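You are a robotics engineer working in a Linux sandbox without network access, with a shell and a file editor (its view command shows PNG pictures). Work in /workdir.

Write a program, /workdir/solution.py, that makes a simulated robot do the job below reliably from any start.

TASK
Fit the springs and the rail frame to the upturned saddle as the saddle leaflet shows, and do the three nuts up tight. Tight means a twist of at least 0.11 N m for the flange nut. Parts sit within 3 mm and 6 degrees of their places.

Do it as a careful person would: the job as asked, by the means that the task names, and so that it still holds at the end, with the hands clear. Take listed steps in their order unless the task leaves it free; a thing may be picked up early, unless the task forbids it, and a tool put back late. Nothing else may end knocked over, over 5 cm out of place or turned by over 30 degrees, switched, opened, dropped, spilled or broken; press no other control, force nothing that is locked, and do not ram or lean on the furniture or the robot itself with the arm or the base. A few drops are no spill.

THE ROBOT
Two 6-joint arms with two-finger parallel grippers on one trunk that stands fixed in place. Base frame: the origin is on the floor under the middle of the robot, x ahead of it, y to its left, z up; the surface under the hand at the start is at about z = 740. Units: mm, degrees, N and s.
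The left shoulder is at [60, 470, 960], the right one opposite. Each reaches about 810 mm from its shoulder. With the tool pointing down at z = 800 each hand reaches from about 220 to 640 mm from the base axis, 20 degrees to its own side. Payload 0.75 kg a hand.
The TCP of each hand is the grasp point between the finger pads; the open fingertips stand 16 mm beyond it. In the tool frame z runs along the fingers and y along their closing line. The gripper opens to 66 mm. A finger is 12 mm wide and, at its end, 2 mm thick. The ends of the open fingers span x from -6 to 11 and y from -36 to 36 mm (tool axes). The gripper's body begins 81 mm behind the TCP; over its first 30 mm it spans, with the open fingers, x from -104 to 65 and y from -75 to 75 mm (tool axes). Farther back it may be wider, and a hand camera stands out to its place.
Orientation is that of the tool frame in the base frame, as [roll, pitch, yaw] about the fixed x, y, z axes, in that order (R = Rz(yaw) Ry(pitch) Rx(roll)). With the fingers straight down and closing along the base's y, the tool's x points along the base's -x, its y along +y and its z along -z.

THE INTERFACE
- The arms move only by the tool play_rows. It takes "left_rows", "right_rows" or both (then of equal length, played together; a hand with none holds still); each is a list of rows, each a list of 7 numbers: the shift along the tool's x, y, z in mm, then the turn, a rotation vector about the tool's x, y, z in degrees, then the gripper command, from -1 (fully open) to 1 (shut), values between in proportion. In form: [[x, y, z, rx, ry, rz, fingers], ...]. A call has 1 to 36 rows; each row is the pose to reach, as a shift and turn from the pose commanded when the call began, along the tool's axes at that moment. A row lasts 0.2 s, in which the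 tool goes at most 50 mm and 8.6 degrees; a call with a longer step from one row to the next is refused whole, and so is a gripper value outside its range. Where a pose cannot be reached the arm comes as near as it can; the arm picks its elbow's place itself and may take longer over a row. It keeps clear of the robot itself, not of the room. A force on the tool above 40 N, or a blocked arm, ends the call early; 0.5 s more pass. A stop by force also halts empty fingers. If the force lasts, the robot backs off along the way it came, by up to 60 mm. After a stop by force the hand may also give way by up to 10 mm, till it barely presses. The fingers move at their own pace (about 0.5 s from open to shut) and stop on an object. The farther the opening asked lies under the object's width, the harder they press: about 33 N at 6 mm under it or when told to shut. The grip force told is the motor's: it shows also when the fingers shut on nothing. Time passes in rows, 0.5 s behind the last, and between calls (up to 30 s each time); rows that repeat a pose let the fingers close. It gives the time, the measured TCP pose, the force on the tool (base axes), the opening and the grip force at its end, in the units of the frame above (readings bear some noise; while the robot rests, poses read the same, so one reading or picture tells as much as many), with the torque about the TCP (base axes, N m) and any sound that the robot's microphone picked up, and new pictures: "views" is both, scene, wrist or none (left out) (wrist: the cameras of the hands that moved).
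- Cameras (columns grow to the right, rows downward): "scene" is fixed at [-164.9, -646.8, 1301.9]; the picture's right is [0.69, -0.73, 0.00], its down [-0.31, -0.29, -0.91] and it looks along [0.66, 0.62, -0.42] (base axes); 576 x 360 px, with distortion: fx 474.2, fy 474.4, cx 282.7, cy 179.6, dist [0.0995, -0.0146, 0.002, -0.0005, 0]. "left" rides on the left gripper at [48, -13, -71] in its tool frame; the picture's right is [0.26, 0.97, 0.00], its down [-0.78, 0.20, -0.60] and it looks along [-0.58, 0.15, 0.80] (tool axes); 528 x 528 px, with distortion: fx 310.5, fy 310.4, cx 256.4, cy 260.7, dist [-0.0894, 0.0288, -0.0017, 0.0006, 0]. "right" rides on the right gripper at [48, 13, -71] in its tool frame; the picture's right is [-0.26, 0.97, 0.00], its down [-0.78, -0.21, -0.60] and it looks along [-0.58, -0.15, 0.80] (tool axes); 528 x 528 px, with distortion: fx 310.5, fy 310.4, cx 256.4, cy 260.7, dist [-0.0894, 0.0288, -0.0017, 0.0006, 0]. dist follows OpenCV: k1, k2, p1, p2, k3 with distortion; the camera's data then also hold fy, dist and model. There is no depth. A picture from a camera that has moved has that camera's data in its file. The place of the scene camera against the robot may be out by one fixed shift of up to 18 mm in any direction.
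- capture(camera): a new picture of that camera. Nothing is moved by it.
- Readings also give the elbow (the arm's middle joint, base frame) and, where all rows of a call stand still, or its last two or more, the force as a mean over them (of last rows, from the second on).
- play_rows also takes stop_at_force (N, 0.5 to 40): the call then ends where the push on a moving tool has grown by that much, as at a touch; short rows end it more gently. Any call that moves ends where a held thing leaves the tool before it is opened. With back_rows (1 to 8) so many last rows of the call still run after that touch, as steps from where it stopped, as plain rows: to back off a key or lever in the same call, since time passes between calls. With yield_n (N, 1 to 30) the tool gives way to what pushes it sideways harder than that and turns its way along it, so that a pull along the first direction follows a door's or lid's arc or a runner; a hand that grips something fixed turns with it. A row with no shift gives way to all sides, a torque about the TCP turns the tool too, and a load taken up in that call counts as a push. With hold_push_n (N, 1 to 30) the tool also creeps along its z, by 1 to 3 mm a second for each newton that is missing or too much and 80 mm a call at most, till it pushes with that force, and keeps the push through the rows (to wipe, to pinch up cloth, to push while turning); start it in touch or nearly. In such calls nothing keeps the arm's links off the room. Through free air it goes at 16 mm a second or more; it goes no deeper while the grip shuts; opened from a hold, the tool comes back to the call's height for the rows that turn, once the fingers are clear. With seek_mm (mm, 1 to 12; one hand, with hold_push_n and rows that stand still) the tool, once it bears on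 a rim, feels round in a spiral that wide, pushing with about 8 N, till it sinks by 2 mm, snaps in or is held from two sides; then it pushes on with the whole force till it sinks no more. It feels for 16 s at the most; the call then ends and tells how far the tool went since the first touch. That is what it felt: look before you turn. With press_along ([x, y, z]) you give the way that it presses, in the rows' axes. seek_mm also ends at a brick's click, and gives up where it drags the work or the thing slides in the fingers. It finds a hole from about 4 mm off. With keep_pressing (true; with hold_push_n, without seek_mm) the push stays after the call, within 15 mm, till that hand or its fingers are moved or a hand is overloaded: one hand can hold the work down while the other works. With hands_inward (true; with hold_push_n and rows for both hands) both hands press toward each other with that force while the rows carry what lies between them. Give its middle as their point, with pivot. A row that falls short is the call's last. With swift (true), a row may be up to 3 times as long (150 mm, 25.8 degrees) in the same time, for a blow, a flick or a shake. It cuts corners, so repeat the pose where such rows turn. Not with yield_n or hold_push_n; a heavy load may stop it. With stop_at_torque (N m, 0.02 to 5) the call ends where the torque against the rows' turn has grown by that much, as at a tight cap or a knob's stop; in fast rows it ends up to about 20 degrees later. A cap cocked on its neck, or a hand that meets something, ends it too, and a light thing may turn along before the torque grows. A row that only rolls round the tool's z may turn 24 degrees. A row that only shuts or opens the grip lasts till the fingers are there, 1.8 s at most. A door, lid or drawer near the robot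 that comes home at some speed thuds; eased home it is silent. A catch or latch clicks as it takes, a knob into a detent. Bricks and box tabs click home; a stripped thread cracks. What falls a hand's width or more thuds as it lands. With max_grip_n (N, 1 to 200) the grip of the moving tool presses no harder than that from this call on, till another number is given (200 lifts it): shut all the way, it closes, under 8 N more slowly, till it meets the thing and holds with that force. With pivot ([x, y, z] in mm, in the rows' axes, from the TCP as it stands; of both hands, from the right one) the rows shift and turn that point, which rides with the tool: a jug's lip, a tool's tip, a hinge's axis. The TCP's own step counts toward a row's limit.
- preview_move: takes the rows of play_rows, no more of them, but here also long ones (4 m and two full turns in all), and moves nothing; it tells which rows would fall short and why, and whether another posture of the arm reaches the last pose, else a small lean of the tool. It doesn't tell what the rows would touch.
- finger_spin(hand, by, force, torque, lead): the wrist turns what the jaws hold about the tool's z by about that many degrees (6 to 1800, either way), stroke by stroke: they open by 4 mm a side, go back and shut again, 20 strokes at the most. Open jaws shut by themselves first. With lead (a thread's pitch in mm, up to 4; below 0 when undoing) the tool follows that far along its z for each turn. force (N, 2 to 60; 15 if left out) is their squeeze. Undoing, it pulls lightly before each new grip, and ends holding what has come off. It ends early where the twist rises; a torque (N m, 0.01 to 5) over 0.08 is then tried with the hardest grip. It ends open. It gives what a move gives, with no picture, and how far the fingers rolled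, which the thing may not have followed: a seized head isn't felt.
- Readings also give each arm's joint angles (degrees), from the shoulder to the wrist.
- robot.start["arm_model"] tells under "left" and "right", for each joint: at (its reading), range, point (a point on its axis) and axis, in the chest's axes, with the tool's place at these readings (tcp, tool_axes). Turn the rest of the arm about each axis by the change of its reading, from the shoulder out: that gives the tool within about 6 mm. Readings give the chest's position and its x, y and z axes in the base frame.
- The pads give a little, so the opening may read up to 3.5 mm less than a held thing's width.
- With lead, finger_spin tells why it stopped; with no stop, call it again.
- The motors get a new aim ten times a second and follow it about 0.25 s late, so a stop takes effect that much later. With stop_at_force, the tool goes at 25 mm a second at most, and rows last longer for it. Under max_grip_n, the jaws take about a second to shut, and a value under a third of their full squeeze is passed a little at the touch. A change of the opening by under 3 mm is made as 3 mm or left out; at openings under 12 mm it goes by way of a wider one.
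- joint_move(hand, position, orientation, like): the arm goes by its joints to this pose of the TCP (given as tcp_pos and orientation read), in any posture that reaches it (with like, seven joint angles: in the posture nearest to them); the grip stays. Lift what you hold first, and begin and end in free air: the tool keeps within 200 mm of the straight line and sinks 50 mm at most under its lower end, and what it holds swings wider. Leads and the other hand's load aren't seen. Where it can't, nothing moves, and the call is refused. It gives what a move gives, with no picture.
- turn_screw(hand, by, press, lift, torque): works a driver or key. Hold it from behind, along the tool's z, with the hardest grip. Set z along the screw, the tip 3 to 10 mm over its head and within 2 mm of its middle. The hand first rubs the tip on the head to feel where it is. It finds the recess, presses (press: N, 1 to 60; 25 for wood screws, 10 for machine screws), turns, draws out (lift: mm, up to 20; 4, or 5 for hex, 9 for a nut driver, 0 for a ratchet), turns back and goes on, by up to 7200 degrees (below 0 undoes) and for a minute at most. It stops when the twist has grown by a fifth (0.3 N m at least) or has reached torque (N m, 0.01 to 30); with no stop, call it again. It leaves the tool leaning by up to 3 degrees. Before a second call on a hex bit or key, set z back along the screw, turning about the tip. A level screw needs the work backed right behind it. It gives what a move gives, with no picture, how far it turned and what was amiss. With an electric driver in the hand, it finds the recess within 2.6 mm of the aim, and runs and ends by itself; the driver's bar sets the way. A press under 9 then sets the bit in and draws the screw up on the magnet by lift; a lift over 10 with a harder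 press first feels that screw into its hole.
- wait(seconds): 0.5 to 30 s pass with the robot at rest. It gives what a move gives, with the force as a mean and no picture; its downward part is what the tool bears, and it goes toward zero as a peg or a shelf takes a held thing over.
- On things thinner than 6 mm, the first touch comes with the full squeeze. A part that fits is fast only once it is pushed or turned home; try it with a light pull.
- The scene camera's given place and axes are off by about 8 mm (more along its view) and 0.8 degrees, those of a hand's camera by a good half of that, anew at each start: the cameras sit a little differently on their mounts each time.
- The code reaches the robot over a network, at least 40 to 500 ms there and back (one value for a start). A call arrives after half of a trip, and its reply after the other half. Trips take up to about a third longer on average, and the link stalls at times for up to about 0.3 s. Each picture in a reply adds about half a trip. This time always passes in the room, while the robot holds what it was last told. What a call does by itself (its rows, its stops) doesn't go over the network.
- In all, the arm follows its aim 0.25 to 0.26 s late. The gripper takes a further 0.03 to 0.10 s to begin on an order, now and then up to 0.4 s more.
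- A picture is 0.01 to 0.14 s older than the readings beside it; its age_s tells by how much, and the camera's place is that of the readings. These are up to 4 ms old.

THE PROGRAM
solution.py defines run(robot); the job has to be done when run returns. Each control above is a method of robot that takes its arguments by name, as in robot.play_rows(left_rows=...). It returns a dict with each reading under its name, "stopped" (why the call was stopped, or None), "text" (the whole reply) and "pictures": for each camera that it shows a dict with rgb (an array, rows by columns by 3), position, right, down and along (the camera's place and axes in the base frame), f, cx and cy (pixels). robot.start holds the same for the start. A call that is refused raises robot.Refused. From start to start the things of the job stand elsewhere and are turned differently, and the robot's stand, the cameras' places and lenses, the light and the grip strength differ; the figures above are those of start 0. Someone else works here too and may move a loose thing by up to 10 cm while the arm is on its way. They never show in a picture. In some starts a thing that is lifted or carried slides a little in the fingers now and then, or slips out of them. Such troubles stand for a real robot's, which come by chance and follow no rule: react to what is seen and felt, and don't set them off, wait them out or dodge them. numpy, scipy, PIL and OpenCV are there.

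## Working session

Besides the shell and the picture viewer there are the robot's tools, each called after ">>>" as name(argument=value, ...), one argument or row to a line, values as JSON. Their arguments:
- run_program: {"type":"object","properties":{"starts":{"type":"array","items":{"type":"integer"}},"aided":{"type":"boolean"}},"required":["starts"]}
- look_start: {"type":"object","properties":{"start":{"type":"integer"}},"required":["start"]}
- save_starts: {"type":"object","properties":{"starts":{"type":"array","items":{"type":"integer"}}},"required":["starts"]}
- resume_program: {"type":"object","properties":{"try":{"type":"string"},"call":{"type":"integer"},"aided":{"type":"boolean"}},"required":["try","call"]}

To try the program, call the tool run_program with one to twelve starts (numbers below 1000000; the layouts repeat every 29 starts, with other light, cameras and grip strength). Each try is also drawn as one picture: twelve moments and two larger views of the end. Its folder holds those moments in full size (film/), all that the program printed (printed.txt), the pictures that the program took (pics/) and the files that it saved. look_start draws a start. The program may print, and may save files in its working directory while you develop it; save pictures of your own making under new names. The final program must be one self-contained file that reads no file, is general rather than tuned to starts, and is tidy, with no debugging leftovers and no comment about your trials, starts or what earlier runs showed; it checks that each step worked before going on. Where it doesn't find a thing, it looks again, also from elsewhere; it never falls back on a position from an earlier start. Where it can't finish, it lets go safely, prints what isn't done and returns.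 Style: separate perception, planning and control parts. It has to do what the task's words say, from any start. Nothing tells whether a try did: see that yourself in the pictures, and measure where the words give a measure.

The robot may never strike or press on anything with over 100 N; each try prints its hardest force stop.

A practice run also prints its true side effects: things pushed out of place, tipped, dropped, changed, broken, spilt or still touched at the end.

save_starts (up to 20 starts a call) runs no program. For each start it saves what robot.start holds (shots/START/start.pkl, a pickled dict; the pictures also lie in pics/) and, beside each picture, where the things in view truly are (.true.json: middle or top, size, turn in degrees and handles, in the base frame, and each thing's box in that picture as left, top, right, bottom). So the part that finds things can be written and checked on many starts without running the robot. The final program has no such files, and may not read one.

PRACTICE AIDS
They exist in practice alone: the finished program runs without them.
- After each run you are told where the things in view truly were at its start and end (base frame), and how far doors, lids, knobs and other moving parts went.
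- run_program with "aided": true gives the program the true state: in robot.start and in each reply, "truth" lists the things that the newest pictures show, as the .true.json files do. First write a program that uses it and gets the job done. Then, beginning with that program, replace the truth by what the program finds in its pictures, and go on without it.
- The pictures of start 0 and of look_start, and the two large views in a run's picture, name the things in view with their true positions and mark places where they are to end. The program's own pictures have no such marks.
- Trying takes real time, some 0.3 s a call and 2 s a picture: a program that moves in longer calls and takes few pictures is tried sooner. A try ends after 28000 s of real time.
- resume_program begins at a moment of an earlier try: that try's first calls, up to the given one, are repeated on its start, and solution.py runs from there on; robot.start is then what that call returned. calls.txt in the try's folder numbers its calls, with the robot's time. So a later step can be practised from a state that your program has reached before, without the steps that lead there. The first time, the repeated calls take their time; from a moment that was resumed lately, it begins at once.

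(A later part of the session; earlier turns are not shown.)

```bash
cd /workdir && cat src/40_kit.py src/50_kinematics.py
```

```text
# ======================================================================================
# The kit. Places are in the board's frame: its origin is the middle of its top, y runs
# from the saddle's nose to its rear
# ======================================================================================

TABLE_Z, BOARD_THICKNESS = 740.0, 9.0
BOARD_HALF = np.array([150.0, 370.0])
TABLE_CORNER = np.array([-205.0, 430.0])
STAND_FRONT, STAND_TOP = 175.0, 825.0       # of the robot's own stand, in the base frame
SADDLE_ON_BOARD = flat_pose(-25, 4, 0)
STUD_TIPS = np.array([(-60, 76, 112.2), (60, 76, 112.2), (0, -94.1, 82.0)])     # in the saddle's frame
HOLLOW_FLOOR, PLATE_TOP = 19.6, 23.2
PLATE = mirrored([(0, 67.9), (60.1, 49.9), (82, 55.8), (86.1, 82), (66, 104), (0, 113.9)])
RIM = [(0, -126.5), (11, -123.5), (18.2, -115), (21, -102), (22.4, -81), (25.2, -59), (31.2, -35.4), (43.1, -10),
       (57, 7.3), (78.4, 28.4), (92, 48), (97.2, 66.5), (94.1, 88), (80, 107.8), (59.6, 118.8), (34.3, 124.9),
       (0, 127.3)]
FRAME_ON_POSTS = flat_pose(-40, -241, 35.5)
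FRAME_EYES = np.array([(-60, 76, 0), (60, 76, 0), (0, -94.1, -26.6)])
TUBE = np.array([0, -7.1, 25.1])
FRAME_LYING = pose((0, 0, 14.5), turn(9.5 * X_AXIS))
LEAN = 14.5     # of a large spring that stands with one side on the board and the other on the table
NUT_FLATS, NUT_LEAD = 13.0, 1.25
NUT_SLIDES, NUT_SEATS = 7.3, 15.4       # how far below a stud's tip a nut meets the thread, and its seat


def saddle_body():
    solids = [Skirt(RIM, 28.1, 2.5), Prism(PLATE, 21.2, PLATE_TOP, IRON),
              Prism(box(-15, 15, -114.1, -72.2), 21.5, 22.7, IRON), Disc(0, -94.1, 7, 23, 30, STEEL, edges=())]
    solids += [Disc(x, y, 2.65, 24.2, 24.7, BRASS) for x, y in mirrored([(0, 103.8), (28, 99.8), (10, -110.1)])]
    solids += [Disc(x, y, 4, 30, z - 18, STEEL, edges=()) for x, y, z in STUD_TIPS]
    solids += [Disc(x, y, 4, z - 18, z, STEEL, rounding=0.8, edges=("top", "flank")) for x, y, z in STUD_TIPS]
    return Body(solids, SADDLE_ON_BOARD)


def board_body():
    x, y = BOARD_HALF
    solids = [Prism(box(-x, x, -y, y), -BOARD_THICKNESS, 0, LIGHT, edges=("top",), step=5)]
    solids += [Disc(x - 25, y + 5, 7.3, 0, 24.5, LIGHT, rounding=1.0, edges=("top",))
               for x, y in mirrored([(108.5, 57), (61.8, 130), (38.6, -59.3), (0, -139.8)])]
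    solids += [Disc(x, y, 8, 0, z, DARK, edges=("flank",)) for x, y, z in carry(FRAME_ON_POSTS, FRAME_EYES)]
    return Body(solids, np.eye(4))


def surroundings():
    """Points and radii of what is not drawn: the low seats of the parts, the leaflet and what lies beyond it."""
    def patch(xs, ys, z, radius):
        return [(x, y, z, radius) for x in xs for y in ys]

    seats = patch((-95, -20), (190, 330), 6, 11) + patch((56, 63, 70, 77, 84), (253, 317), 6, 4)
    seats += patch((75,), (-177, -239, -301), 6, 7)
    leaflet = [(176 + 0.53 * z, y, z - 9, 10) for z in range(0, 300, 12) for y in range(-490, -59, 14)]
    beyond = patch(range(200, 300, 14), range(-40, 410, 14), 45, 10) + patch(range(90, 300, 14), range(-560, -499, 14), 30, 10)
    return np.array(seats + leaflet + beyond, float)


def floor_map():
    """The height of the table, the board and the saddle's inside, mm by mm."""
    heights = np.full(2 * FLOOR_HALF, -200.0)
    x, y = BOARD_HALF
    for corners, z in ((box(TABLE_CORNER[0] - 8, FLOOR_HALF[0], -FLOOR_HALF[1], TABLE_CORNER[1] + 8), -BOARD_THICKNESS),
                       (box(-x, x, -y, y), 0.0), (mirrored(RIM) + SADDLE_ON_BOARD[:2, 3], HOLLOW_FLOOR),
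                       (PLATE + SADDLE_ON_BOARD[:2, 3], PLATE_TOP)):
        cv2.fillPoly(heights, [np.rint(corners + FLOOR_HALF).astype(np.int32)[:, ::-1]], z)
    return heights


FLOOR_HALF = np.array([450, 750])
FLOOR = floor_map()


def floor_height(points):
    cells = np.clip(np.rint(points[..., :2] + FLOOR_HALF).astype(int), 0, 2 * FLOOR_HALF - 1)
    return FLOOR[cells[..., 0], cells[..., 1]]


def on_floor(point):
    return np.r_[point[:2], max(floor_height(point), -BOARD_THICKNESS)]


def frame_solids():
    bends = np.array([(56.5, 63.6, 1.2), (46.4, 47.3, 2.8), (21.1, 23.7, 2.7), (21.1, -36.4, 2.2),
                      (9.6, -67.4, -23.8), (3.5, -87.7, -22.6)])
    solids = [Rod(a * (side, 1, 1), b * (side, 1, 1), 3.0, IRON) for side in (-1, 1) for a, b in zip(bends, bends[1:])]
    solids += [Disc(x, y, radius, z, z + 3, IRON, bore=5.5, rounding=0.5, edges=("rim", "bore"))
               for (x, y, z), radius in zip(FRAME_EYES, (11.1, 11.1, 13.1))]
    solids += [Prism(box(x, x + 10.5, -18.7, 4.1), -2, 12.4, STEEL, rounding=1.0) for x in (-24.2, 13.7)]
    return solids + [Disc(0, TUBE[1], 14.4, -4, TUBE[2], STEEL, bore=11.3, rounding=0.4, edges=("top",))]


def hexagon(flats):
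    return circle(6)[:, :2] * flats / np.sqrt(3)


def ring_probes(radius, heights, count=10):
    return np.concatenate([circle(count) * radius + z * Z_AXIS for z in heights])


class Kind:
    """A sort of part. Its own frame has z up, as it is fitted.

    period: the yaw after which it looks the same (0: round); evidence: the picture layer that shows it;
    inside and outside: points where that layer should and should not show something.
    """

    def __init__(self, name, solids, period, evidence, inside, outside, least_score=0.45, least_share=0.5):
        self.name, self.solids, self.period = name, solids, period
        self.least_score, self.least_share = least_score, least_share
        self.evidence, self.inside, self.outside = evidence, np.array(inside, float), np.array(outside, float)
        points, radii = Body(solids, np.eye(4)).surface()
        self.height = float(np.max(points[:, 2] + radii))
        self.radius = float(np.max(np.linalg.norm(points[:, :2], axis=1) + radii))


def cup_kind(name, spigot_up):
    flange, spigot = (0, 3) if spigot_up else (6, 0)
    solids = [Disc(0, 0, 21, flange, flange + 3, IRON, bore=4.5),
              Disc(0, 0, 12.8, spigot, spigot + 6, IRON, bore=4.5),
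              Ring(0, 0, 21, flange, flange + 3, CREASE, side=1), Ring(0, 0, 4.5, 0, 9, HOLE, side=-1, step=1.0)]
    solids += [Ring(0, 0, 12.7, 0, 9, CREASE, side=1)] if spigot_up else []
    return Kind(name, solids, 0, "plain grey", np.r_[ring_probes(17, [4]), ring_probes(10, [6], 5)], ring_probes(27, [4]))


def spring_kind(name, radius, height):
    """Its outline is a little inside its true size, because the chrome mirrors the wood at its edges."""
    levels = np.linspace(4, height - 2, 4)
    solids = [Disc(0, 0, radius - 0.4, 1.7, height + 0.2, COIL, bore=radius - 4.5, rounding=2.0, edges=("rim", "flank")),
              Ring(0, 0, radius - 2.5, 1, height - 1, WIRE)]
    kind = Kind(name, solids, 0, "coil", ring_probes(radius - 3, levels, 8), ring_probes(radius + 7, levels, 8), 0.25, 0.3)
    kind.radius, kind.height = radius, height
    return kind


def brace_kind():
    solids = [Disc(x, 0, 10.8, 0, 4, STEEL, bore=5.0, rounding=0.4, edges=("top",)) for x in (-60, 60)]
    solids.append(Prism(box(-53, 53, -8, 8), 0, 4, STEEL, rounding=0.4, edges=("top",)))
    line = np.linspace(-50, 50, 9)
    return Kind("cross brace", solids, 180, "plain grey",
                [(x, y, 4) for x in line for y in (-4, 4)] + [(x, y, 4) for x in (-61, 61) for y in (-8, 8)],
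                [(x, y, 3) for x in line for y in (-14, 14)] + [(x, y, 3) for x in (-77, 77) for y in (-3, 0, 3)])


def frame_kind():
    solids = frame_solids()
    rails = np.concatenate([solid.line[2::5] for solid in solids if isinstance(solid, Rod)])
    eyes = np.concatenate([eye + circle(4) * 8.5 for eye in FRAME_EYES])
    beside = np.r_[rails + 10 * X_AXIS, rails - 10 * X_AXIS]
    beside = beside[np.linalg.norm(beside[:, None, :2] - np.r_[rails, [TUBE]][:, :2], axis=2).min(1) > 8]
    return Kind("rail frame", solids, 360, "grey", np.r_[rails, eyes, [(-19, -7, 12), (19, -7, 12)]], beside, 0.15)


LOWER_CUP, UPPER_CUP = cup_kind("lower spring cup", True), cup_kind("upper spring cup", False)
LARGE_SPRING, NOSE_SPRING = spring_kind("large spring", 19.8, 60), spring_kind("nose spring", 11.8, 40.5)
FRAME, BRACE = frame_kind(), brace_kind()
NUT = Kind("flange nut", [Disc(0, 0, 9, 0, 2, BRASS, bore=4, step=1.0),
                          Prism(hexagon(NUT_FLATS), 2, 11, BRASS, rounding=0.3, step=1.0)],
           60, "brass", ring_probes(5, [3, 9], 6), ring_probes(15, [6]))


EYES = {BRACE: [(-60, 0, 0), (60, 0, 0)],        # with how much later than the others each meets its stud
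        FRAME: np.c_[FRAME_EYES[:, :2], FRAME_EYES[:, 2] + STUD_TIPS[0, 2] - STUD_TIPS[:, 2]]}
SEATS = {LOWER_CUP: [(-95, 190, 8), (-20, 190, 8)], UPPER_CUP: [(-95, 330, 4), (-20, 330, 4)], BRACE: [(70, 285, 9)],
         NUT: [(75, -177, 8), (75, -239, 8), (75, -301, 8)], FRAME: [tuple(FRAME_ON_POSTS[:3, 3])]}


def support_height(kind, point):
    """The height at which a part of that kind rests there: on its seat, the board or the table."""
    seats = [z for x, y, z in SEATS.get(kind, ()) if length(point[:2] - (x, y)) < 5]
    return seats[0] if seats else float(floor_height(point))


def tilted(kind, middle, tilt, yaw):
    """The pose of a part with its middle at a point, tilted about a level axis that has that yaw."""
    return flat_pose(*middle, yaw) @ pose(rotation=turn(tilt * X_AXIS)) @ pose(-kind.height / 2 * Z_AXIS)


class Part(Body):
    STANDING_SPRING_SHARE = 0.43    # of its outline; a spring on its side can pass for a standing one up to this

    def __init__(self, kind, where):
        super().__init__(kind.solids, where)
        self.kind, self.place = kind, None      # place: its pose in the saddle's frame, once it is fitted

    @property
    def middle(self):
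        return carry(self.pose, self.kind.height / 2 * Z_AXIS)

    @property
    def top(self):
        return carry(self.pose, self.kind.height * Z_AXIS)

    @property
    def lying(self):
        return abs(self.pose[2, 2]) < 0.7

    @property
    def upright(self):
        """Whether it lies the right way up; a spring always does."""
        return self.pose[2, 2] > 0.7 or not self.sharp

    @property
    def least_share(self):
        """Of its outline that has to be seen; less where iron lies on iron."""
        if not self.sharp and not self.lying:
            return self.STANDING_SPRING_SHARE
        return self.kind.least_share - 0.1 * (self.solids[0].look == IRON and floor_height(self.middle) == PLATE_TOP)

    @property
    def seated(self):
        """Whether it lies as the kit was laid out."""
        return self.pose[2, 2] > 0.99 and any(length(self.pose[:3, 3] - seat) < 5 for seat in SEATS.get(self.kind, ()))

    def like_poses(self):
        """The poses that it may be taken to have: a spring is the same end for end."""
        flipped = self.pose @ pose((0, 0, self.kind.height), turn(180 * Y_AXIS))
        return [self.pose, flipped] if self.lying and not self.sharp else [self.pose]


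class Step:
    """A part and its place in the saddle's frame.

    gates: the heights over that place at which it has to pass over something, the highest first;
    drop: the height at which it is let go.
    """

    def __init__(self, kind, stud, z, collar=None, drop=0.0):
        x, y, tip = STUD_TIPS[stud]
        self.kind, self.drop, self.tried = kind, drop, False
        self.place = pose({FRAME: (0, 0, z), BRACE: (0, y, z)}.get(kind, (x, y, z)))
        self.gates = [tip - z] + ([collar] if collar else [])
        self.name = kind.name if kind.period > 60 else f"{kind.name} on the {('near', 'far', 'nose')[stud]} stud"


def leaflet_steps():
    """The parts in the order in which the leaflet puts them on."""
    rear = (1, 0)
    return ([Step(LOWER_CUP, stud, PLATE_TOP, drop=4.8) for stud in rear]
            + [Step(LARGE_SPRING, stud, 26.3, collar=6.0) for stud in rear]
            + [Step(UPPER_CUP, stud, 80.2) for stud in rear]
            + [Step(NOSE_SPRING, 2, 22.7, collar=7.3), Step(FRAME, 0, 89.2), Step(BRACE, 0, 92.2)]
            + [Step(NUT, stud, STUD_TIPS[stud, 2] - NUT_SLIDES) for stud in (*rear, 2)])


# ======================================================================================
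# The hand, in the tool's frame
# ======================================================================================

FULL_OPENING = 66.0
FINGERTIP = np.array([4.7, 0.0, 15.7])      # midway between the ends of the two fingers
MOUNTS = {"left": pose((48.2, -12.8, -71), turn((-31.16, -23.98, 72.43))),
          "right": pose((48.2, 12.8, -71), turn((-25.68, -33.36, 100.79)))}
FINGER_CORNERS = [np.array(corners, float) for corners in (      # y counts from the finger's tip outward
    [(10.2, 0.2, 15.7), (-0.8, 0.1, 15.6), (10, 3, 15.7), (-0.8, 3, 15.6),
     (-26, 7, -53), (22, 5.5, -42), (20.5, 26, -40), (-24, 28, -53)],
    [(x, y, z) for y in (5.5, 23.5)
     for x, z in ((22, -40), (27.5, -44), (29.5, -49), (28, -55), (21, -59), (21, -70), (-26, -70), (-26, -53))])]
FINGER_HULLS = [Hull(corners) for corners in FINGER_CORNERS]
FINGER_RIDGES = np.array([[(9.1, 0.23, 15.72), (0.3, 0.13, 15.6)], [(-1.2, 0.24, 14.4), (-19.8, 5.39, -37.2)],
                          [(9.6, 3.75, 12.6), (16.4, 17.67, -20.5)]])


class Hand:
    """The gripper's body as convex pieces. Its camera stands to one side, `sign` along y."""

    BLOCKS = (((-26, 26), (-75, 75), (-79, -100)), ((-28, 20), (-23, 23), (-100, -140)),
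              ((-36, 36), (-36, 36), (-140, -220)), ((-105, -30), (-27, 27), (-90, -138)))

    def __init__(self, sign):
        camera = list(itertools.product((46, 65), (6, 23), (-69, -88))) + [(22, 9, -86), (22, 2, -86), (22, 5, -94)]
        self.pieces = [np.array(list(itertools.product(*spans)), float) for spans in self.BLOCKS]
        self.pieces.append(np.array(camera, float) * (1, sign, 1))
        self.hulls = [Hull(corners) for corners in self.pieces]
        self.corners = np.concatenate(self.pieces)


HANDS = {"left": Hand(-1), "right": Hand(1)}


def finger_frames(opening):
    """Maps from the tool's frame to each finger's."""
    return [(np.array([1, side, 1]), np.array([0, opening / 2, 0])) for side in (1, -1)]


def free_of_fingers(picture, mount, opening):
    """Where the picture is not covered by the fingers."""
    columns, rows = picture.size // 4
    grid = np.stack(np.meshgrid(np.arange(columns), np.arange(rows)), -1).reshape(-1, 2) * 4 + 1.5
    rays = picture.rays(grid) @ picture.pose[:3, :3] @ mount[:3, :3].T
    hidden = np.zeros(len(rays), bool)
    for mirror, shift in finger_frames(opening):
        for hull in FINGER_HULLS:
            hidden |= hull.hides(mount[:3, 3] * mirror - shift, rays * mirror, 0.6)
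    mask = cv2.resize(hidden.reshape(rows, columns).astype(np.uint8), tuple(picture.size), interpolation=cv2.INTER_NEAREST)
    return cv2.dilate(mask, np.ones((9, 9))) == 0


def finger_edges(picture, mount, opening):
    picture = copy.copy(picture)
    picture.pose, outlines = mount, []
    for mirror, shift in finger_frames(opening):
        ridges = (FINGER_RIDGES + shift) * mirror
        for start, end in ridges:
            line = along(start, end, 1.2)
            outlines.append(grazing(line, unit(end - start), line - ridges.mean((0, 1)), picture.eye, 0))
    points, normals = (np.concatenate(column) for column in zip(*outlines))
    keep = picture.framed(picture.project(points))
    return Edges(picture, points[keep], normals[keep], np.full(keep.sum(), IRON))


def fit_mount(side, views):
    """The camera's pose in the tool's frame, from pictures of the open fingers (with their openings).

    The fingers have creases that pass for their outline, but only the outline has the light scene beyond it.
    """
    def sight(mount):
        outlines = [finger_edges(picture, mount, opening) for picture, opening in views]
        return [(edges, -edges.slopes(mount[:3, 3])) for edges in outlines]

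    def contrast(mount):
        return np.mean([edges.brightness(3) - edges.brightness(-3) for edges, _ in sight(mount)])

    spread = np.diag([3, 3, 3, 0.3, 0.3, 0.3])
    return max((Fit(sight, [MOUNTS[side] @ pose(depth * Z_AXIS)], spread).pose for depth in range(-18, 19, 6)), key=contrast)


# ======================================================================================
# The arm as a linkage, and how far it truly is from where its motors read
# ======================================================================================


def spin(axis, angle):
    cos, sin = np.cos(np.radians(angle)), np.sin(np.radians(angle))
    a, b = (axis + 1) % 3, (axis + 2) % 3
    matrix = np.zeros(np.shape(angle) + (3, 3))
    matrix[..., axis, axis] = 1
    matrix[..., a, a], matrix[..., a, b], matrix[..., b, a], matrix[..., b, b] = cos, -sin, sin, cos
    return matrix


def read_pose(reply, side):
    angles = Rotation.from_euler("xyz", reply[side + "_orientation"], degrees=True)
    return pose(reply[side + "_tcp_pos"], angles.as_matrix())


class Linkage:
    """Joints: waist, shoulder, elbow, forearm roll, wrist pitch and tool roll; all zero is stretched out."""

    AXES, LISTED = (2, 1, 1, 0, 1, 0), [0, 1, 3, 4, 5, 6]
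    TOOL = np.array([[0, 0, 1], [0, 1, 0], [-1, 0, 0]], float)

    def __init__(self, start, side):
        model = start["arm_model"][side]
        chest = pose(start["chest position"], np.array(start["chest axes"], float).T)
        points, tcp = carry(chest, model["point"])[self.LISTED], carry(chest, model["tcp"])
        self.shoulder = points[1]
        upper, fore, hand = (length(a - b) for a, b in ((points[2], points[1]), (points[4], points[2]),
                                                        (tcp, points[4])))
        self.links = (0.0, upper, fore, 0.0, hand, 0.0)
        joints = self.solve(read_pose(start, side))
        axes = np.array(model["axis"], float)[self.LISTED] @ chest[:3, :3].T
        signs = np.sign(np.sum(axes * self.chain(joints)[2], 1))
        travel = np.array(model["range"], float)[self.LISTED] - np.array(model["at"])[self.LISTED, None]
        self.low, self.high = np.sort(joints[:, None] + signs[:, None] * travel, 1).T

    def chain(self, joints):
        """The tool's pose, and a point and the direction of each joint's axis."""
        rotation, place, points, axes = np.eye(3), self.shoulder, [], []
        for axis, angle, link in zip(self.AXES, joints, self.links):
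            points.append(place)
            axes.append(rotation[:, axis])
            rotation = rotation @ spin(axis, angle)
            place = place + link * rotation[:, 0]
        return pose(place, rotation @ self.TOOL), np.array(points), np.array(axes)

    def tool(self, joints):
        return self.chain(joints)[0]

    def solve(self, tools):
        """The joints for a pose or a stack of poses; beyond reach the elbow is straight."""
        _, upper, fore, _, hand, _ = self.links
        x, y, z = (tools[..., :3, 3] - hand * tools[..., :3, 2] - self.shoulder).T
        elbow = np.arccos(np.clip((x * x + y * y + z * z - upper ** 2 - fore ** 2) / (2 * upper * fore), -1, 1))
        lift = np.arctan2(z, np.hypot(x, y)) + np.arctan2(fore * np.sin(elbow), upper + fore * np.cos(elbow))
        waist, shoulder, elbow = np.degrees([np.arctan2(y, x), -lift, elbow])
        rest = spin(1, -shoulder - elbow) @ spin(2, -waist) @ tools[..., :3, :3] @ self.TOOL.T
        wrist = np.degrees([np.arctan2(rest[..., 1, 0], -rest[..., 2, 0]), np.arccos(np.clip(rest[..., 0, 0], -1, 1)),
                            np.arctan2(rest[..., 0, 1], rest[..., 0, 2])])
        return np.array([waist, shoulder, elbow, *wrist]).T


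class ArmErrors:
    """A Kalman filter from motor readings to the camera's true pose on the board.

    Its states: each joint's fixed offset, each joint's wandering offset, a twist of the arm's base
    and a twist of the camera's mount.
    """

    OFFSET, WANDER, BASE, MOUNT = (slice(6 * k, 6 * k + 6) for k in range(4))
    OFFSET_SIGMA = np.array([1.5, 1.0, 1.0, 3.0, 2.5, 3.0])
    WANDER_SIGMA = np.array([0.12, 0.15, 0.2, 0.3, 0.3, 0.3])
    BASE_SIGMA = np.array([15.0, 15.0, 3.0, 0.1, 0.1, 2.0])
    MOUNT_SIGMA = np.array([3.0, 3.0, 3.0, 0.4, 0.4, 0.4])
    PICTURE_SIGMA = np.array([0.05, 0.05, 0.05, 0.02, 0.02, 0.02])

    def __init__(self, linkage, mount, base):
        self.linkage, self.mount, self.base = linkage, mount, base
        self.offset, self.wander = np.zeros(6), np.zeros(6)
        self.covariance = np.diag(np.r_[self.OFFSET_SIGMA, self.WANDER_SIGMA, self.BASE_SIGMA, self.MOUNT_SIGMA] ** 2)

    def camera(self, joints):
        return self.base @ self.linkage.tool(joints + self.offset + self.wander) @ self.mount

    def joints_for(self, camera):
        return self.linkage.solve(inverse(self.base) @ camera @ inverse(self.mount)) - self.offset - self.wander

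    def moved(self, change):
        """A move makes the wandering offsets less sure; what they were is kept for the short run."""
        way = length(change[:3]) + 0.3 * length(change[3:])
        kept = np.exp(-way / 60 - 0.02 - 0.04 * np.minimum(np.abs(change) / 0.3, 1))
        self.wander = self.wander * kept
        fade = np.ones(24)
        fade[self.WANDER] = kept
        self.covariance *= np.outer(fade, fade)
        self.covariance[self.WANDER, self.WANDER] += np.diag((1 - kept ** 2) * self.WANDER_SIGMA ** 2)

    def doubting_base(self, shift, angle):
        """A copy that allows for a board that has been pushed."""
        errors = copy.copy(self)
        errors.covariance = self.covariance.copy()
        errors.covariance[self.BASE, self.BASE] += np.diag([shift, shift, 0, 0, 0, angle]) ** 2
        return errors

    def _slopes(self, joints):
        tool, points, axes = self.linkage.chain(joints + self.offset + self.wander)
        tool, points, axes = self.base @ tool, carry(self.base, points), axes @ self.base[:3, :3].T
        eye = carry(tool, self.mount[:3, 3])
        by_joint = np.c_[np.radians(np.cross(axes, eye - points)), axes].T
        by_base = np.eye(6)
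        by_base[:3, 3:] = np.radians(np.cross(np.eye(3), eye)).T
        return np.c_[by_joint, by_joint, by_base, np.kron(np.eye(2), tool[:3, :3])]

    def spread(self, joints):
        slopes = self._slopes(joints)
        return np.linalg.cholesky(slopes @ self.covariance @ slopes.T + np.diag(self.PICTURE_SIGMA ** 2))

    def learn(self, joints, fit):
        prior = (fit.spread @ fit.spread.T)[:6, :6]
        gain = self.covariance @ self._slopes(joints).T @ np.linalg.inv(prior)
        step = gain @ (fit.spread @ fit.steps)[:6]
        self.covariance = self.covariance - gain @ (prior - fit.covariance[:6, :6]) @ gain.T
        self.offset, self.wander = self.offset + step[self.OFFSET], self.wander + step[self.WANDER]
        self.base = nudged(np.eye(4), step[self.BASE]) @ self.base
        self.mount = nudged(self.mount, step[self.MOUNT])
        rest = twist_between(self.camera(joints), fit.pose)
        self.base = shifted(self.base, rest[:3])
```

```bash
cd /workdir && cat src/60_scene.py
```

```text
# ======================================================================================
# Perception: finding the saddle and the parts, and keeping track of them
# ======================================================================================

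Sighting = namedtuple("Sighting", "pose share count")


def evidence_layer(picture, name, gap=7):
    """From 0 to 1, how much each pixel looks like grey metal, brass, an edge, or coils up to `gap` pixels apart."""
    if (name, gap) not in picture.evidence:
        if name == "brass":
            layer = np.minimum((picture.warm - picture.wood - 0.08) / 0.2, (picture.yellow - 0.06) / 0.12)
        elif name == "grey":
            layer = (picture.wood - picture.warm - 0.06) / 0.14
        elif name == "edge":
            slopes = np.hypot(*np.gradient(np.log(picture.bright)))
            layer = cv2.GaussianBlur(np.minimum(slopes / 0.05, 1), (0, 0), 1.2)
        else:
            warmth, pattern = picture.coil_layers(gap)
            busy = np.clip((cv2.blur(pattern, (5, 5)) - 0.08) / 0.12, 0, 1)
            grey = np.clip((picture.wood - warmth - 0.06) / 0.14, 0, 1)
            layer = grey * (busy if name == "coil" else 1 - 0.6 * busy)
        picture.evidence[name, gap] = np.clip(layer, 0, 1).astype(np.float32)
    return picture.evidence[name, gap]


class Map:
    """What some pictures show over a rectangle of the board's plane, level by level."""

    CELL, LEVEL, MARGIN = 2.0, 3.0, 56

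    def __init__(self, pictures, low, high):
        self.pictures, self.low, self.levels = pictures, np.asarray(low, float), {}
        self.shape = np.ceil(np.subtract(high, low) / self.CELL).astype(int)
        cells = np.stack(np.meshgrid(*(np.arange(-self.MARGIN, n + self.MARGIN) for n in self.shape), indexing="ij"), -1)
        self.grid = self.low + self.CELL * cells

    def level(self, name, z):
        key = name, round(z / self.LEVEL)
        if key not in self.levels:
            points = np.dstack([self.grid, np.full(self.grid.shape[:2], key[1] * self.LEVEL)])
            total, weight = np.zeros((2, *points.shape[:2]), np.float32)
            for picture in self.pictures:
                pixels = picture.project(points)
                nearness = picture.shows(pixels) * (200 / np.linalg.norm(points - picture.eye, axis=-1)) ** 2
                total += nearness * picture.sample(evidence_layer(picture, name), pixels)
                weight += nearness
            self.levels[key] = total / np.maximum(weight, 1e-6), (weight > 0).astype(np.float32)
        return self.levels[key]

    def _mean(self, name, probes):
        total, seen = np.zeros((2, *self.shape), np.float32)
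        for x, y, z in probes:
            i, j = np.clip(np.rint(np.array([x, y]) / self.CELL).astype(int) + self.MARGIN, 0, 2 * self.MARGIN)
            values, shown = self.level(name, z)
            total += values[i:i + self.shape[0], j:j + self.shape[1]]
            seen += shown[i:i + self.shape[0], j:j + self.shape[1]]
        return total / np.maximum(seen, 0.75 * len(probes))

    def peaks(self, name, inside, outside, attitudes, count, apart):
        """The best poses, with their scores, among the attitudes shifted anywhere in the rectangle."""
        scores = np.array([self._mean(name, carry(attitude, inside)) - self._mean(name, carry(attitude, outside))
                           for attitude in attitudes])
        which, best = scores.argmax(0), scores.max(0)
        places = self.grid[self.MARGIN:-self.MARGIN, self.MARGIN:-self.MARGIN]
        found = []
        for _ in range(count):
            cell = np.unravel_index(best.argmax(), best.shape)
            found.append((float(best[cell]), shifted(attitudes[which[cell]], np.r_[places[cell], 0])))
            best[np.linalg.norm(places - places[cell], axis=-1) < apart] = -1
        return found


def saddle_guesses(picture):
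    """Poses of the saddle that would explain a picture whose own pose is as the motors read it."""
    plate = Prism(PLATE, 0, 0, IRON)
    grid = np.array([(x, y, PLATE_TOP) for x in range(-72, 73, 12) for y in range(62, 110, 9)], float)
    core = np.all([plate.covers(grid + shift) for shift in circle(6) * 4], 0)
    nose = [(x, y, PLATE_TOP) for x in (-11, 11) for y in (-104, -92, -79)]
    leather = [(x, y, PLATE_TOP) for x, y in mirrored([(0, 57), (20, 51), (40, 45), (60, 40), (0, 30), (0, 0), (0, -30),
                                                       (0, -60), (30, 120), (60, 115), (85, 98), (96, 70), (25, -90)])]
    picture.wood = float(np.median(picture.warm[picture.free]))
    seen = Map([picture], picture.eye[:2] - (120, 380), picture.eye[:2] + (380, 380))
    attitudes = [flat_pose(0, 0, TABLE_Z + BOARD_THICKNESS, yaw) for yaw in np.arange(-30, 31, 3)]
    return seen.peaks("grey", np.r_[grid[core], nose], np.array(leather), attitudes, 6, 14)


class Scene:
    """What is known of the board, the saddle and the parts."""

    LOW, HIGH = -BOARD_HALF - (75, 60), BOARD_HALF + (45, 60)
    SLIDES = np.eye(6)[:, [0, 1, 5]]
    BARE_WOOD = np.array([(x, y, 0) for x in range(-140, 141, 14) for y in range(-360, 361, 14)
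                          if abs(y) > 140 or abs(x + 25) > 65 + 0.5 * max(y + 20, 0)], float)

    def __init__(self):
        self.board, self.saddle = board_body(), saddle_body()
        self.loose, self.fitted = [], []
        self.shunned = []       # pairs of an arm and a pose of its tool at which a move has failed
        self.surroundings, self.saddle_doubt = surroundings(), np.diag([0.5, 0.5, 0.2]) ** 2

    def bodies(self, but=None):
        return [body for body in [self.board, self.saddle] + self.loose + self.fitted if body is not but]

    def obstacles(self, but=None):
        """Balls (x, y, z, radius) that cover everything standing on the table."""
        return np.concatenate([self.surroundings] + [np.c_[body.surface()] for body in self.bodies(but)])

    def judge_wood(self, picture, otherwise):
        pixels = picture.project(self.BARE_WOOD)
        pixels = pixels[picture.shows(pixels)]
        picture.wood = float(np.median(picture.sample(picture.warm, pixels[None]))) if len(pixels) > 25 else otherwise

    def locate_camera(self, picture, spread, held=lambda camera: []):
        """Fits the camera's pose and, with it, where the saddle has slid to between its pegs."""
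        def sight(camera, saddle):
            picture.pose = camera
            riding = [self.saddle.at(saddle)] + [part.at(saddle @ part.place) for part in self.fitted if part.sharp]
            lying = [body for body in [self.board] + self.loose if body.sharp]
            edges = clear_edges(picture, riding + lying, [body for body in self.bodies() if not body.sharp] + held(camera))
            return [(edges, np.c_[-edges.slopes(picture.eye),
                                  edges.slopes(saddle[:3, 3]) * (edges.owners < len(riding))[:, None]])]

        start = picture.pose
        fit = Fit(sight, [start, self.saddle.pose], block_diag(spread, self.SLIDES @ np.linalg.cholesky(self.saddle_doubt)))
        picture.pose = start
        return fit

    def follow_saddle(self, fit):
        self.saddle.pose = fit.poses[1]
        for part in self.fitted:
            part.pose = self.saddle.pose @ part.place
        self.saddle_doubt = self.SLIDES.T @ fit.covariance[6:, 6:] @ self.SLIDES + np.diag([0.15, 0.15, 0.06]) ** 2

    def add_fitted(self, part, place):
        """A nut keeps the yaw that it was seen to have."""
        yaw = bearing((inverse(self.saddle.pose) @ part.pose)[:3, 0]) if part.kind is NUT else 0.0
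        part.place = place @ flat_pose(0, 0, 0, yaw)
        part.pose = self.saddle.pose @ part.place
        self.fitted.append(part)

    def saddle_touched(self):
        self.saddle_doubt = self.saddle_doubt + np.diag([1.2, 1.2, 0.6]) ** 2

    def refit(self, part, pictures, shift=2.0, rise=1.0, tilt=1.0, yaw=4.0):
        """The part's pose from pictures, near where it is thought to be."""
        spread = np.diag([shift, shift, rise, tilt, tilt, yaw if part.kind.period else 0.0])
        if part.lying:
            spread[5, 5] = yaw
        middle = carry(part.pose, (0, 0, part.kind.height / 2)) - part.pose[:3, 3]
        spread[:3] += np.radians(np.cross(middle, spread[3:].T)).T
        return fit_body(part, pictures, self.bodies(but=part), spread)

    def pin_down(self, part, pictures, doubt):
        """As refit, but a part that rests in one of the usual ways is put just so: a picture tells depth poorly."""
        if part.lying and not part.sharp:
            return find_lying_spring(part, pictures)
        best = free = self.refit(part, pictures, doubt, doubt / 2, doubt / 2 + 0.5, doubt)
        shift, best_share = 1.5 if part.sharp else 3.0, 0.0
        spread = self.SLIDES * (shift, shift, 3.0 if part.kind.period else 0.0)
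        for where in resting_poses(Part(part.kind, free.pose), pictures[0].eye):
            rise, tilt = abs(where[2, 3] - free.pose[2, 3]), angle_between(where[:3, 2], free.pose[:3, 2])
            needed = 0.6 if not part.sharp else 0.8 if rise < 4 and tilt < 7 else 0.92
            if rise < 15 and tilt < (17 if part.sharp else 28):
                fit = fit_body(part.at(where), pictures, self.bodies(but=part), spread)
                if fit.share > max(best_share, needed * free.share):
                    best, best_share = fit, fit.share
        return best

    def find_on_saddle(self, part, pictures):
        """The pose of a part near where it ought to be on the saddle; None if the pictures do not show it there."""
        kind = part.kind
        if kind is LOWER_CUP:
            return part.pose if shows_rings(part, pictures[0], self.saddle) else None
        fit = self.refit(part, pictures, *((1.5, 3.0, 3.0, 20.0 if kind is NUT else 1.0) if part.sharp else (3.0, 5.0, 4.0)))
        if (fit.share + filling(Part(kind, fit.pose), pictures)) / 2 < 1.2 * kind.least_share:
            return None
        miss = Part(kind, fit.pose).middle - part.middle
        centred_by_collar = not part.sharp and abs(miss[2]) < 3 and length(miss[:2]) < 7
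        return part.pose if centred_by_collar else fit.pose

    def discover(self, kind, pictures, wanted):
        """Adds to the loose parts those of a kind that the pictures show plainly. Gives guesses at more."""
        sighted = self._sight_parts(kind, pictures, Map(pictures, self.LOW, self.HIGH), wanted, False)
        plain = [part for part, share in sighted if share > kind.least_share + (0.05 if part.sharp else 0.25)
                 and (part.seated or kind in (FRAME, LARGE_SPRING, NOSE_SPRING))]
        self._add_loose(plain, wanted)
        return [part for part, _ in sighted if not self.overlaps(part)]

    def discover_near(self, kind, pictures, wanted, spot, reach):
        """Adds to the loose parts those of a kind that close pictures show round a spot, however they have fallen."""
        sighted = self._sight_parts(kind, pictures, Map(pictures, spot[:2] - reach, spot[:2] + reach), wanted, True)
        self._add_loose([part for part, share in sighted if share > part.least_share], wanted)

    def _add_loose(self, parts, wanted):
        limit = len(self.loose) + wanted
        for part in parts:
            if len(self.loose) < limit and not self.overlaps(part):
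                self.loose.append(part)

    def _sight_parts(self, kind, pictures, seen, wanted, fallen):
        """Parts that would explain the map, the likeliest first, each with the share of its outline that is seen."""
        found = []
        for *clue, least_score in clues(kind, fallen):
            peaks = seen.peaks(*clue, wanted + 6, min(kind.radius / 2 + 8, 30))
            guesses = [(score, Part(kind, where)) for score, where in peaks]
            guesses = [(score, part) for score, part in guesses if score > least_score and not self.overlaps(part)]
            for score, part in guesses[:wanted + 3]:
                views = best_views(part, pictures)
                if views:
                    part, share = self._make_out(part, views, fallen)
                    found.append((share + (0.5 if part.sharp else 0.1) * score, part, share))
        return [(part, share) for _, part, share in sorted(found, key=lambda entry: -entry[0])]

    def _make_out(self, part, views, fallen):
        """The part that a rough guess turns out to be, and the share of its outline that is seen."""
        def best_from(starts):
            doubts = (2.5, 0.8 if fallen else 4.0, 5.0, 20.0) if part.kind is NUT else (4.0, 4.0, 5.0, 5.0)
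            fits = [self.refit(Part(part.kind, where), views, *doubts) for where in starts]
            least_count = 0.7 * max(fit.count for fit in fits) + 1
            return max(fits, key=lambda fit: fit.support / max(fit.count, least_count)).pose

        if not part.lying:
            part.pose = best_from(fallen_poses(part) if fallen else [part.pose])
        if part.kind is LOWER_CUP and not shows_spigot(part, views):
            part = Part(UPPER_CUP, part.pose @ pose(-5 * Z_AXIS))
            part.pose = best_from([part.pose])
        fit = self.pin_down(part, views, 3.0)
        part.pose, share = fit.pose, fit.share * (fit.count >= 25)
        return part, min(share, Part.STANDING_SPRING_SHARE + 0.02) if part.lying and not part.sharp else share

    def overlaps(self, part):
        """Whether something known stands where the part would be."""
        core = carry(part.pose, part.kind.inside)
        studs = carry(self.saddle.pose, STUD_TIPS)
        posts = np.array([solid.centre for solid in self.board.solids if isinstance(solid, Disc)])
        if part.kind is not FRAME and np.linalg.norm((np.r_[studs, posts] - core.mean(0))[:, :2], axis=1).min() < 11:
            return True
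        if part.kind.period <= 60 and np.mean(core[:, 2] < floor_height(part.middle) - 2) >= 0.25:
            return True
        for other in self.loose + self.fitted:
            gaps = np.linalg.norm((core[:, None] - carry(other.pose, other.kind.inside))[..., :2], axis=2).min(1)
            middle = length((core.mean(0) - carry(other.pose, other.kind.inside).mean(0))[:2])
            if np.mean(gaps < 6) > 0.5 or (other.kind.period == 0 and middle < other.kind.radius):
                return True
        return False


def filling(part, pictures):
    """How much of the part's body looks like its metal."""
    values = []
    for picture in pictures:
        pixels = picture.project(carry(part.pose, part.kind.inside))
        values += list(picture.sample(evidence_layer(picture, part.kind.evidence), pixels[None])[0, picture.shows(pixels)])
    return float(np.mean(values)) if len(values) > 4 else 0.0


def shows_spigot(cup, pictures):
    """Whether a cup has the ring of a spigot on its upper side; the other side is quite plain."""
    spokes = circle(32)[:, None] * np.arange(8.5, 18.1, 0.5)[:, None] + 7 * Z_AXIS
    marks = [0.0]
    for picture in pictures:
        pixels = picture.project(carry(cup.pose, spokes))
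        values = cv2.blur(np.log(picture.sample(picture.bright, pixels)), (1, 3))[picture.shows(pixels).all(1)]
        plain = np.linspace(values[:, :3].mean(1), values[:, -3:].mean(1), values.shape[1]).T
        marks += list(np.abs(values - plain).max(1))
    return np.median(marks) > 0.055


def find_lying_spring(spring, pictures):
    """A spring on its side mirrors the table at its flanks, so it is found by the band of lights along its back."""
    kind = spring.kind
    middle, axis = carry(spring.pose, kind.height / 2 * Z_AXIS), unit(spring.pose[:3, 2] * (1, 1, 0))
    grid = np.array(list(itertools.product(np.linspace(-1, 1, 31), np.linspace(-1, 1, 15))))
    band, share, count = np.all(np.abs(grid) < (0.75, 0.45), 1), 0.0, 0
    layers = [evidence_layer(picture, "coil", int(np.clip(2100 / length(picture.eye - middle), 7, 21))) for picture in pictures]
    for _ in range(5):
        middle[2] = floor_height(middle) + kind.radius
        offsets = grid * (kind.height / 2 + 6, kind.radius + 3) @ np.array([axis, np.cross(Z_AXIS, axis)])
        shown, weights = np.zeros((2, len(grid)))
        for picture, layer in zip(pictures, layers):
            pixels = picture.project(middle + offsets + 0.3 * kind.radius * Z_AXIS)
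            shown += picture.shows(pixels)
            weights += picture.shows(pixels) * picture.sample(layer, pixels[None])[0]
        weights /= np.maximum(shown, 1)
        share, count = 0.6 * weights[band].sum() / max(np.count_nonzero(shown[band]), 1), np.count_nonzero(shown)
        if np.mean(shown[band] > 0) < 0.97 or share < 0.1:
            break
        middle += np.average(offsets, 0, weights)
        longest = np.linalg.eigh(np.cov(offsets.T, aweights=weights))[1][:, -1]
        axis = longest * np.sign(longest @ axis)
    rotation = turn(swing(spring.pose[:3, 2], axis)) @ spring.pose[:3, :3]
    return Sighting(pose(middle - axis * kind.height / 2, rotation), share, count)


def shows_rings(cup, picture, saddle):
    """Whether the faint rims of a lower cup stand out on the plate, which is of the same iron."""
    contrasts = []
    for radius, z in ((21.0, 3.0), (12.8, 9.0)):
        spokes = carry(cup.pose, circle(48)[:, None] * (radius + np.linspace(-3.75, 3.75, 31))[:, None] + z * Z_AXIS)
        pixels, sights = picture.project(spokes), spokes[:, 15] - picture.eye
        hidden = [struck < np.linalg.norm(sights, axis=1) - 12 for _, struck in saddle.strikes(picture.eye, unit(sights))]
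        clear = picture.shows(pixels).all(1) & ~np.any(hidden, 0)
        values = np.log(picture.sample(picture.bright, pixels))
        slopes = np.abs(cv2.blur(values[:, 2:] - values[:, :-2], (1, 3)))[clear]
        contrasts.append(np.median(slopes[:, 10:19].max(1) / (np.median(slopes, 1) + 0.002)) if clear.sum() > 10 else 0.0)
    return np.mean(contrasts) > max(1.7, 330 / length(picture.eye - cup.pose[:3, 3]))


def sits(where, place):
    """Whether a part is at its place, as far as a picture can tell."""
    miss = twist_between(where, place)
    return length(miss[:2]) < 3.5 and abs(miss[2]) < 3.5 and angle_between(where[:3, 2], place[:3, 2]) < 6


def resting_poses(part, eye):
    """Poses of rest that look like the part's own from the eye: square on a support, or leaning off the board's edge."""
    kind = part.kind
    mark = kind.height * (0.5 if part.sharp else 1.0) * Z_AXIS      # the point of it that is seen best
    sight, upright = carry(part.pose, mark) - eye, turn(swing(part.pose[:3, 2], Z_AXIS)) @ part.pose[:3, :3]

    def on_sight(rotation, z):
        """The flatter the line of sight, the less a change of height is put down to a slide along it."""
        place, way = eye + sight - rotation @ mark, unit(sight)
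        place += (z - place[2]) * way[2] / (way[2] ** 2 + 0.25 ** 2) * way
        return pose((*place[:2], z), rotation)

    def overhang(where):
        return np.r_[where[:2, 3] - np.clip(where[:2, 3], -BOARD_HALF, BOARD_HALF), 0]

    floors = set() if kind is FRAME else {-BOARD_THICKNESS, 0.0, HOLLOW_FLOOR, PLATE_TOP}
    for z in {z for _, _, z in SEATS.get(kind, ())} | floors:
        where = on_sight(upright, z)
        if support_height(kind, where[:3, 3]) == z and (z >= 0 or length(overhang(where)) > kind.radius - 3):
            yield where
    if kind is LARGE_SPRING:
        away = unit(overhang(on_sight(upright, -6)))
        where = on_sight(turn(LEAN * np.cross(Z_AXIS, away)) @ upright, kind.radius * np.sin(np.radians(LEAN)) - BOARD_THICKNESS)
        if 5 < length(overhang(where)) < kind.radius + 3:
            yield where


def clues(kind, fallen):
    """What to look for in a map: a layer, probes inside and outside the part, its poses over the origin, a least score."""
    levels = (0, 7, 15, 23, 31) if fallen else (0, 7)
    if kind is FRAME:
        rests = [FRAME_LYING] + [pose(z * Z_AXIS) for z in (24, 36) if fallen]
        groups = [[flat_pose(0, 0, 0, yaw) @ rest for yaw in range(0, 360, 3) for rest in rests],
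                  [pose(FRAME_ON_POSTS[2, 3] * Z_AXIS)]]
    elif kind.evidence == "coil":
        on_side = pose((-kind.height / 2, 0, kind.radius - 3), turn(90 * Y_AXIS))
        groups = [[pose(z * Z_AXIS) for z in (0, -BOARD_THICKNESS, PLATE_TOP)[:2 + fallen]],
                  [flat_pose(0, 0, z, yaw) @ on_side for yaw in range(0, 180, 15) for z in (0, PLATE_TOP)[:1 + fallen]]]
    else:
        groups = [[flat_pose(0, 0, z, yaw) for yaw in (range(0, 180, 4) if kind is BRACE else [0]) for z in levels]]
    found = [(kind.evidence, kind.inside, kind.outside, group, kind.least_score - 0.07 * fallen) for group in groups]
    if kind is LOWER_CUP and fallen:        # on the plate, which is of the same iron, only its bore and rim show
        rims, faces = (np.r_[ring_probes(inner, [9], 12), ring_probes(outer, [3], 12)] for inner, outer in ((4.5, 21), (8.5, 17)))
        found.append(("edge", rims, faces, [pose(z * Z_AXIS) for z in (PLATE_TOP, PLATE_TOP + 6)], 0.15))
    return found


def fallen_poses(part):
    """How a fallen part that seems to stand there may lie: a nut also on its head or side, any other part aslant."""
    if part.kind is not NUT:
        return [part.pose] + [turned_about(part.pose, part.middle, 20 * axis) for axis in circle(6)]
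    ground = np.r_[part.middle[:2], support_height(NUT, part.middle)]
    return [tilted(NUT, ground + z * Z_AXIS, tilt, yaw)
            for tilt, z, period in ((0, 6.0, 60), (180, 5.5, 60), (98, 8.0, 360)) for yaw in range(0, period, 30)]


def best_views(part, pictures, count=3):
    """The pictures that show the most of a part, and largest."""
    points = carry(part.pose, part.kind.inside)
    shares = [np.mean(picture.shows(picture.project(points))) for picture in pictures]
    worth = [share ** 2 / length(picture.eye - points.mean(0)) for share, picture in zip(shares, pictures)]
    return [pictures[k] for k in np.argsort(worth)[::-1][:count] if shares[k] > 0.45]
```

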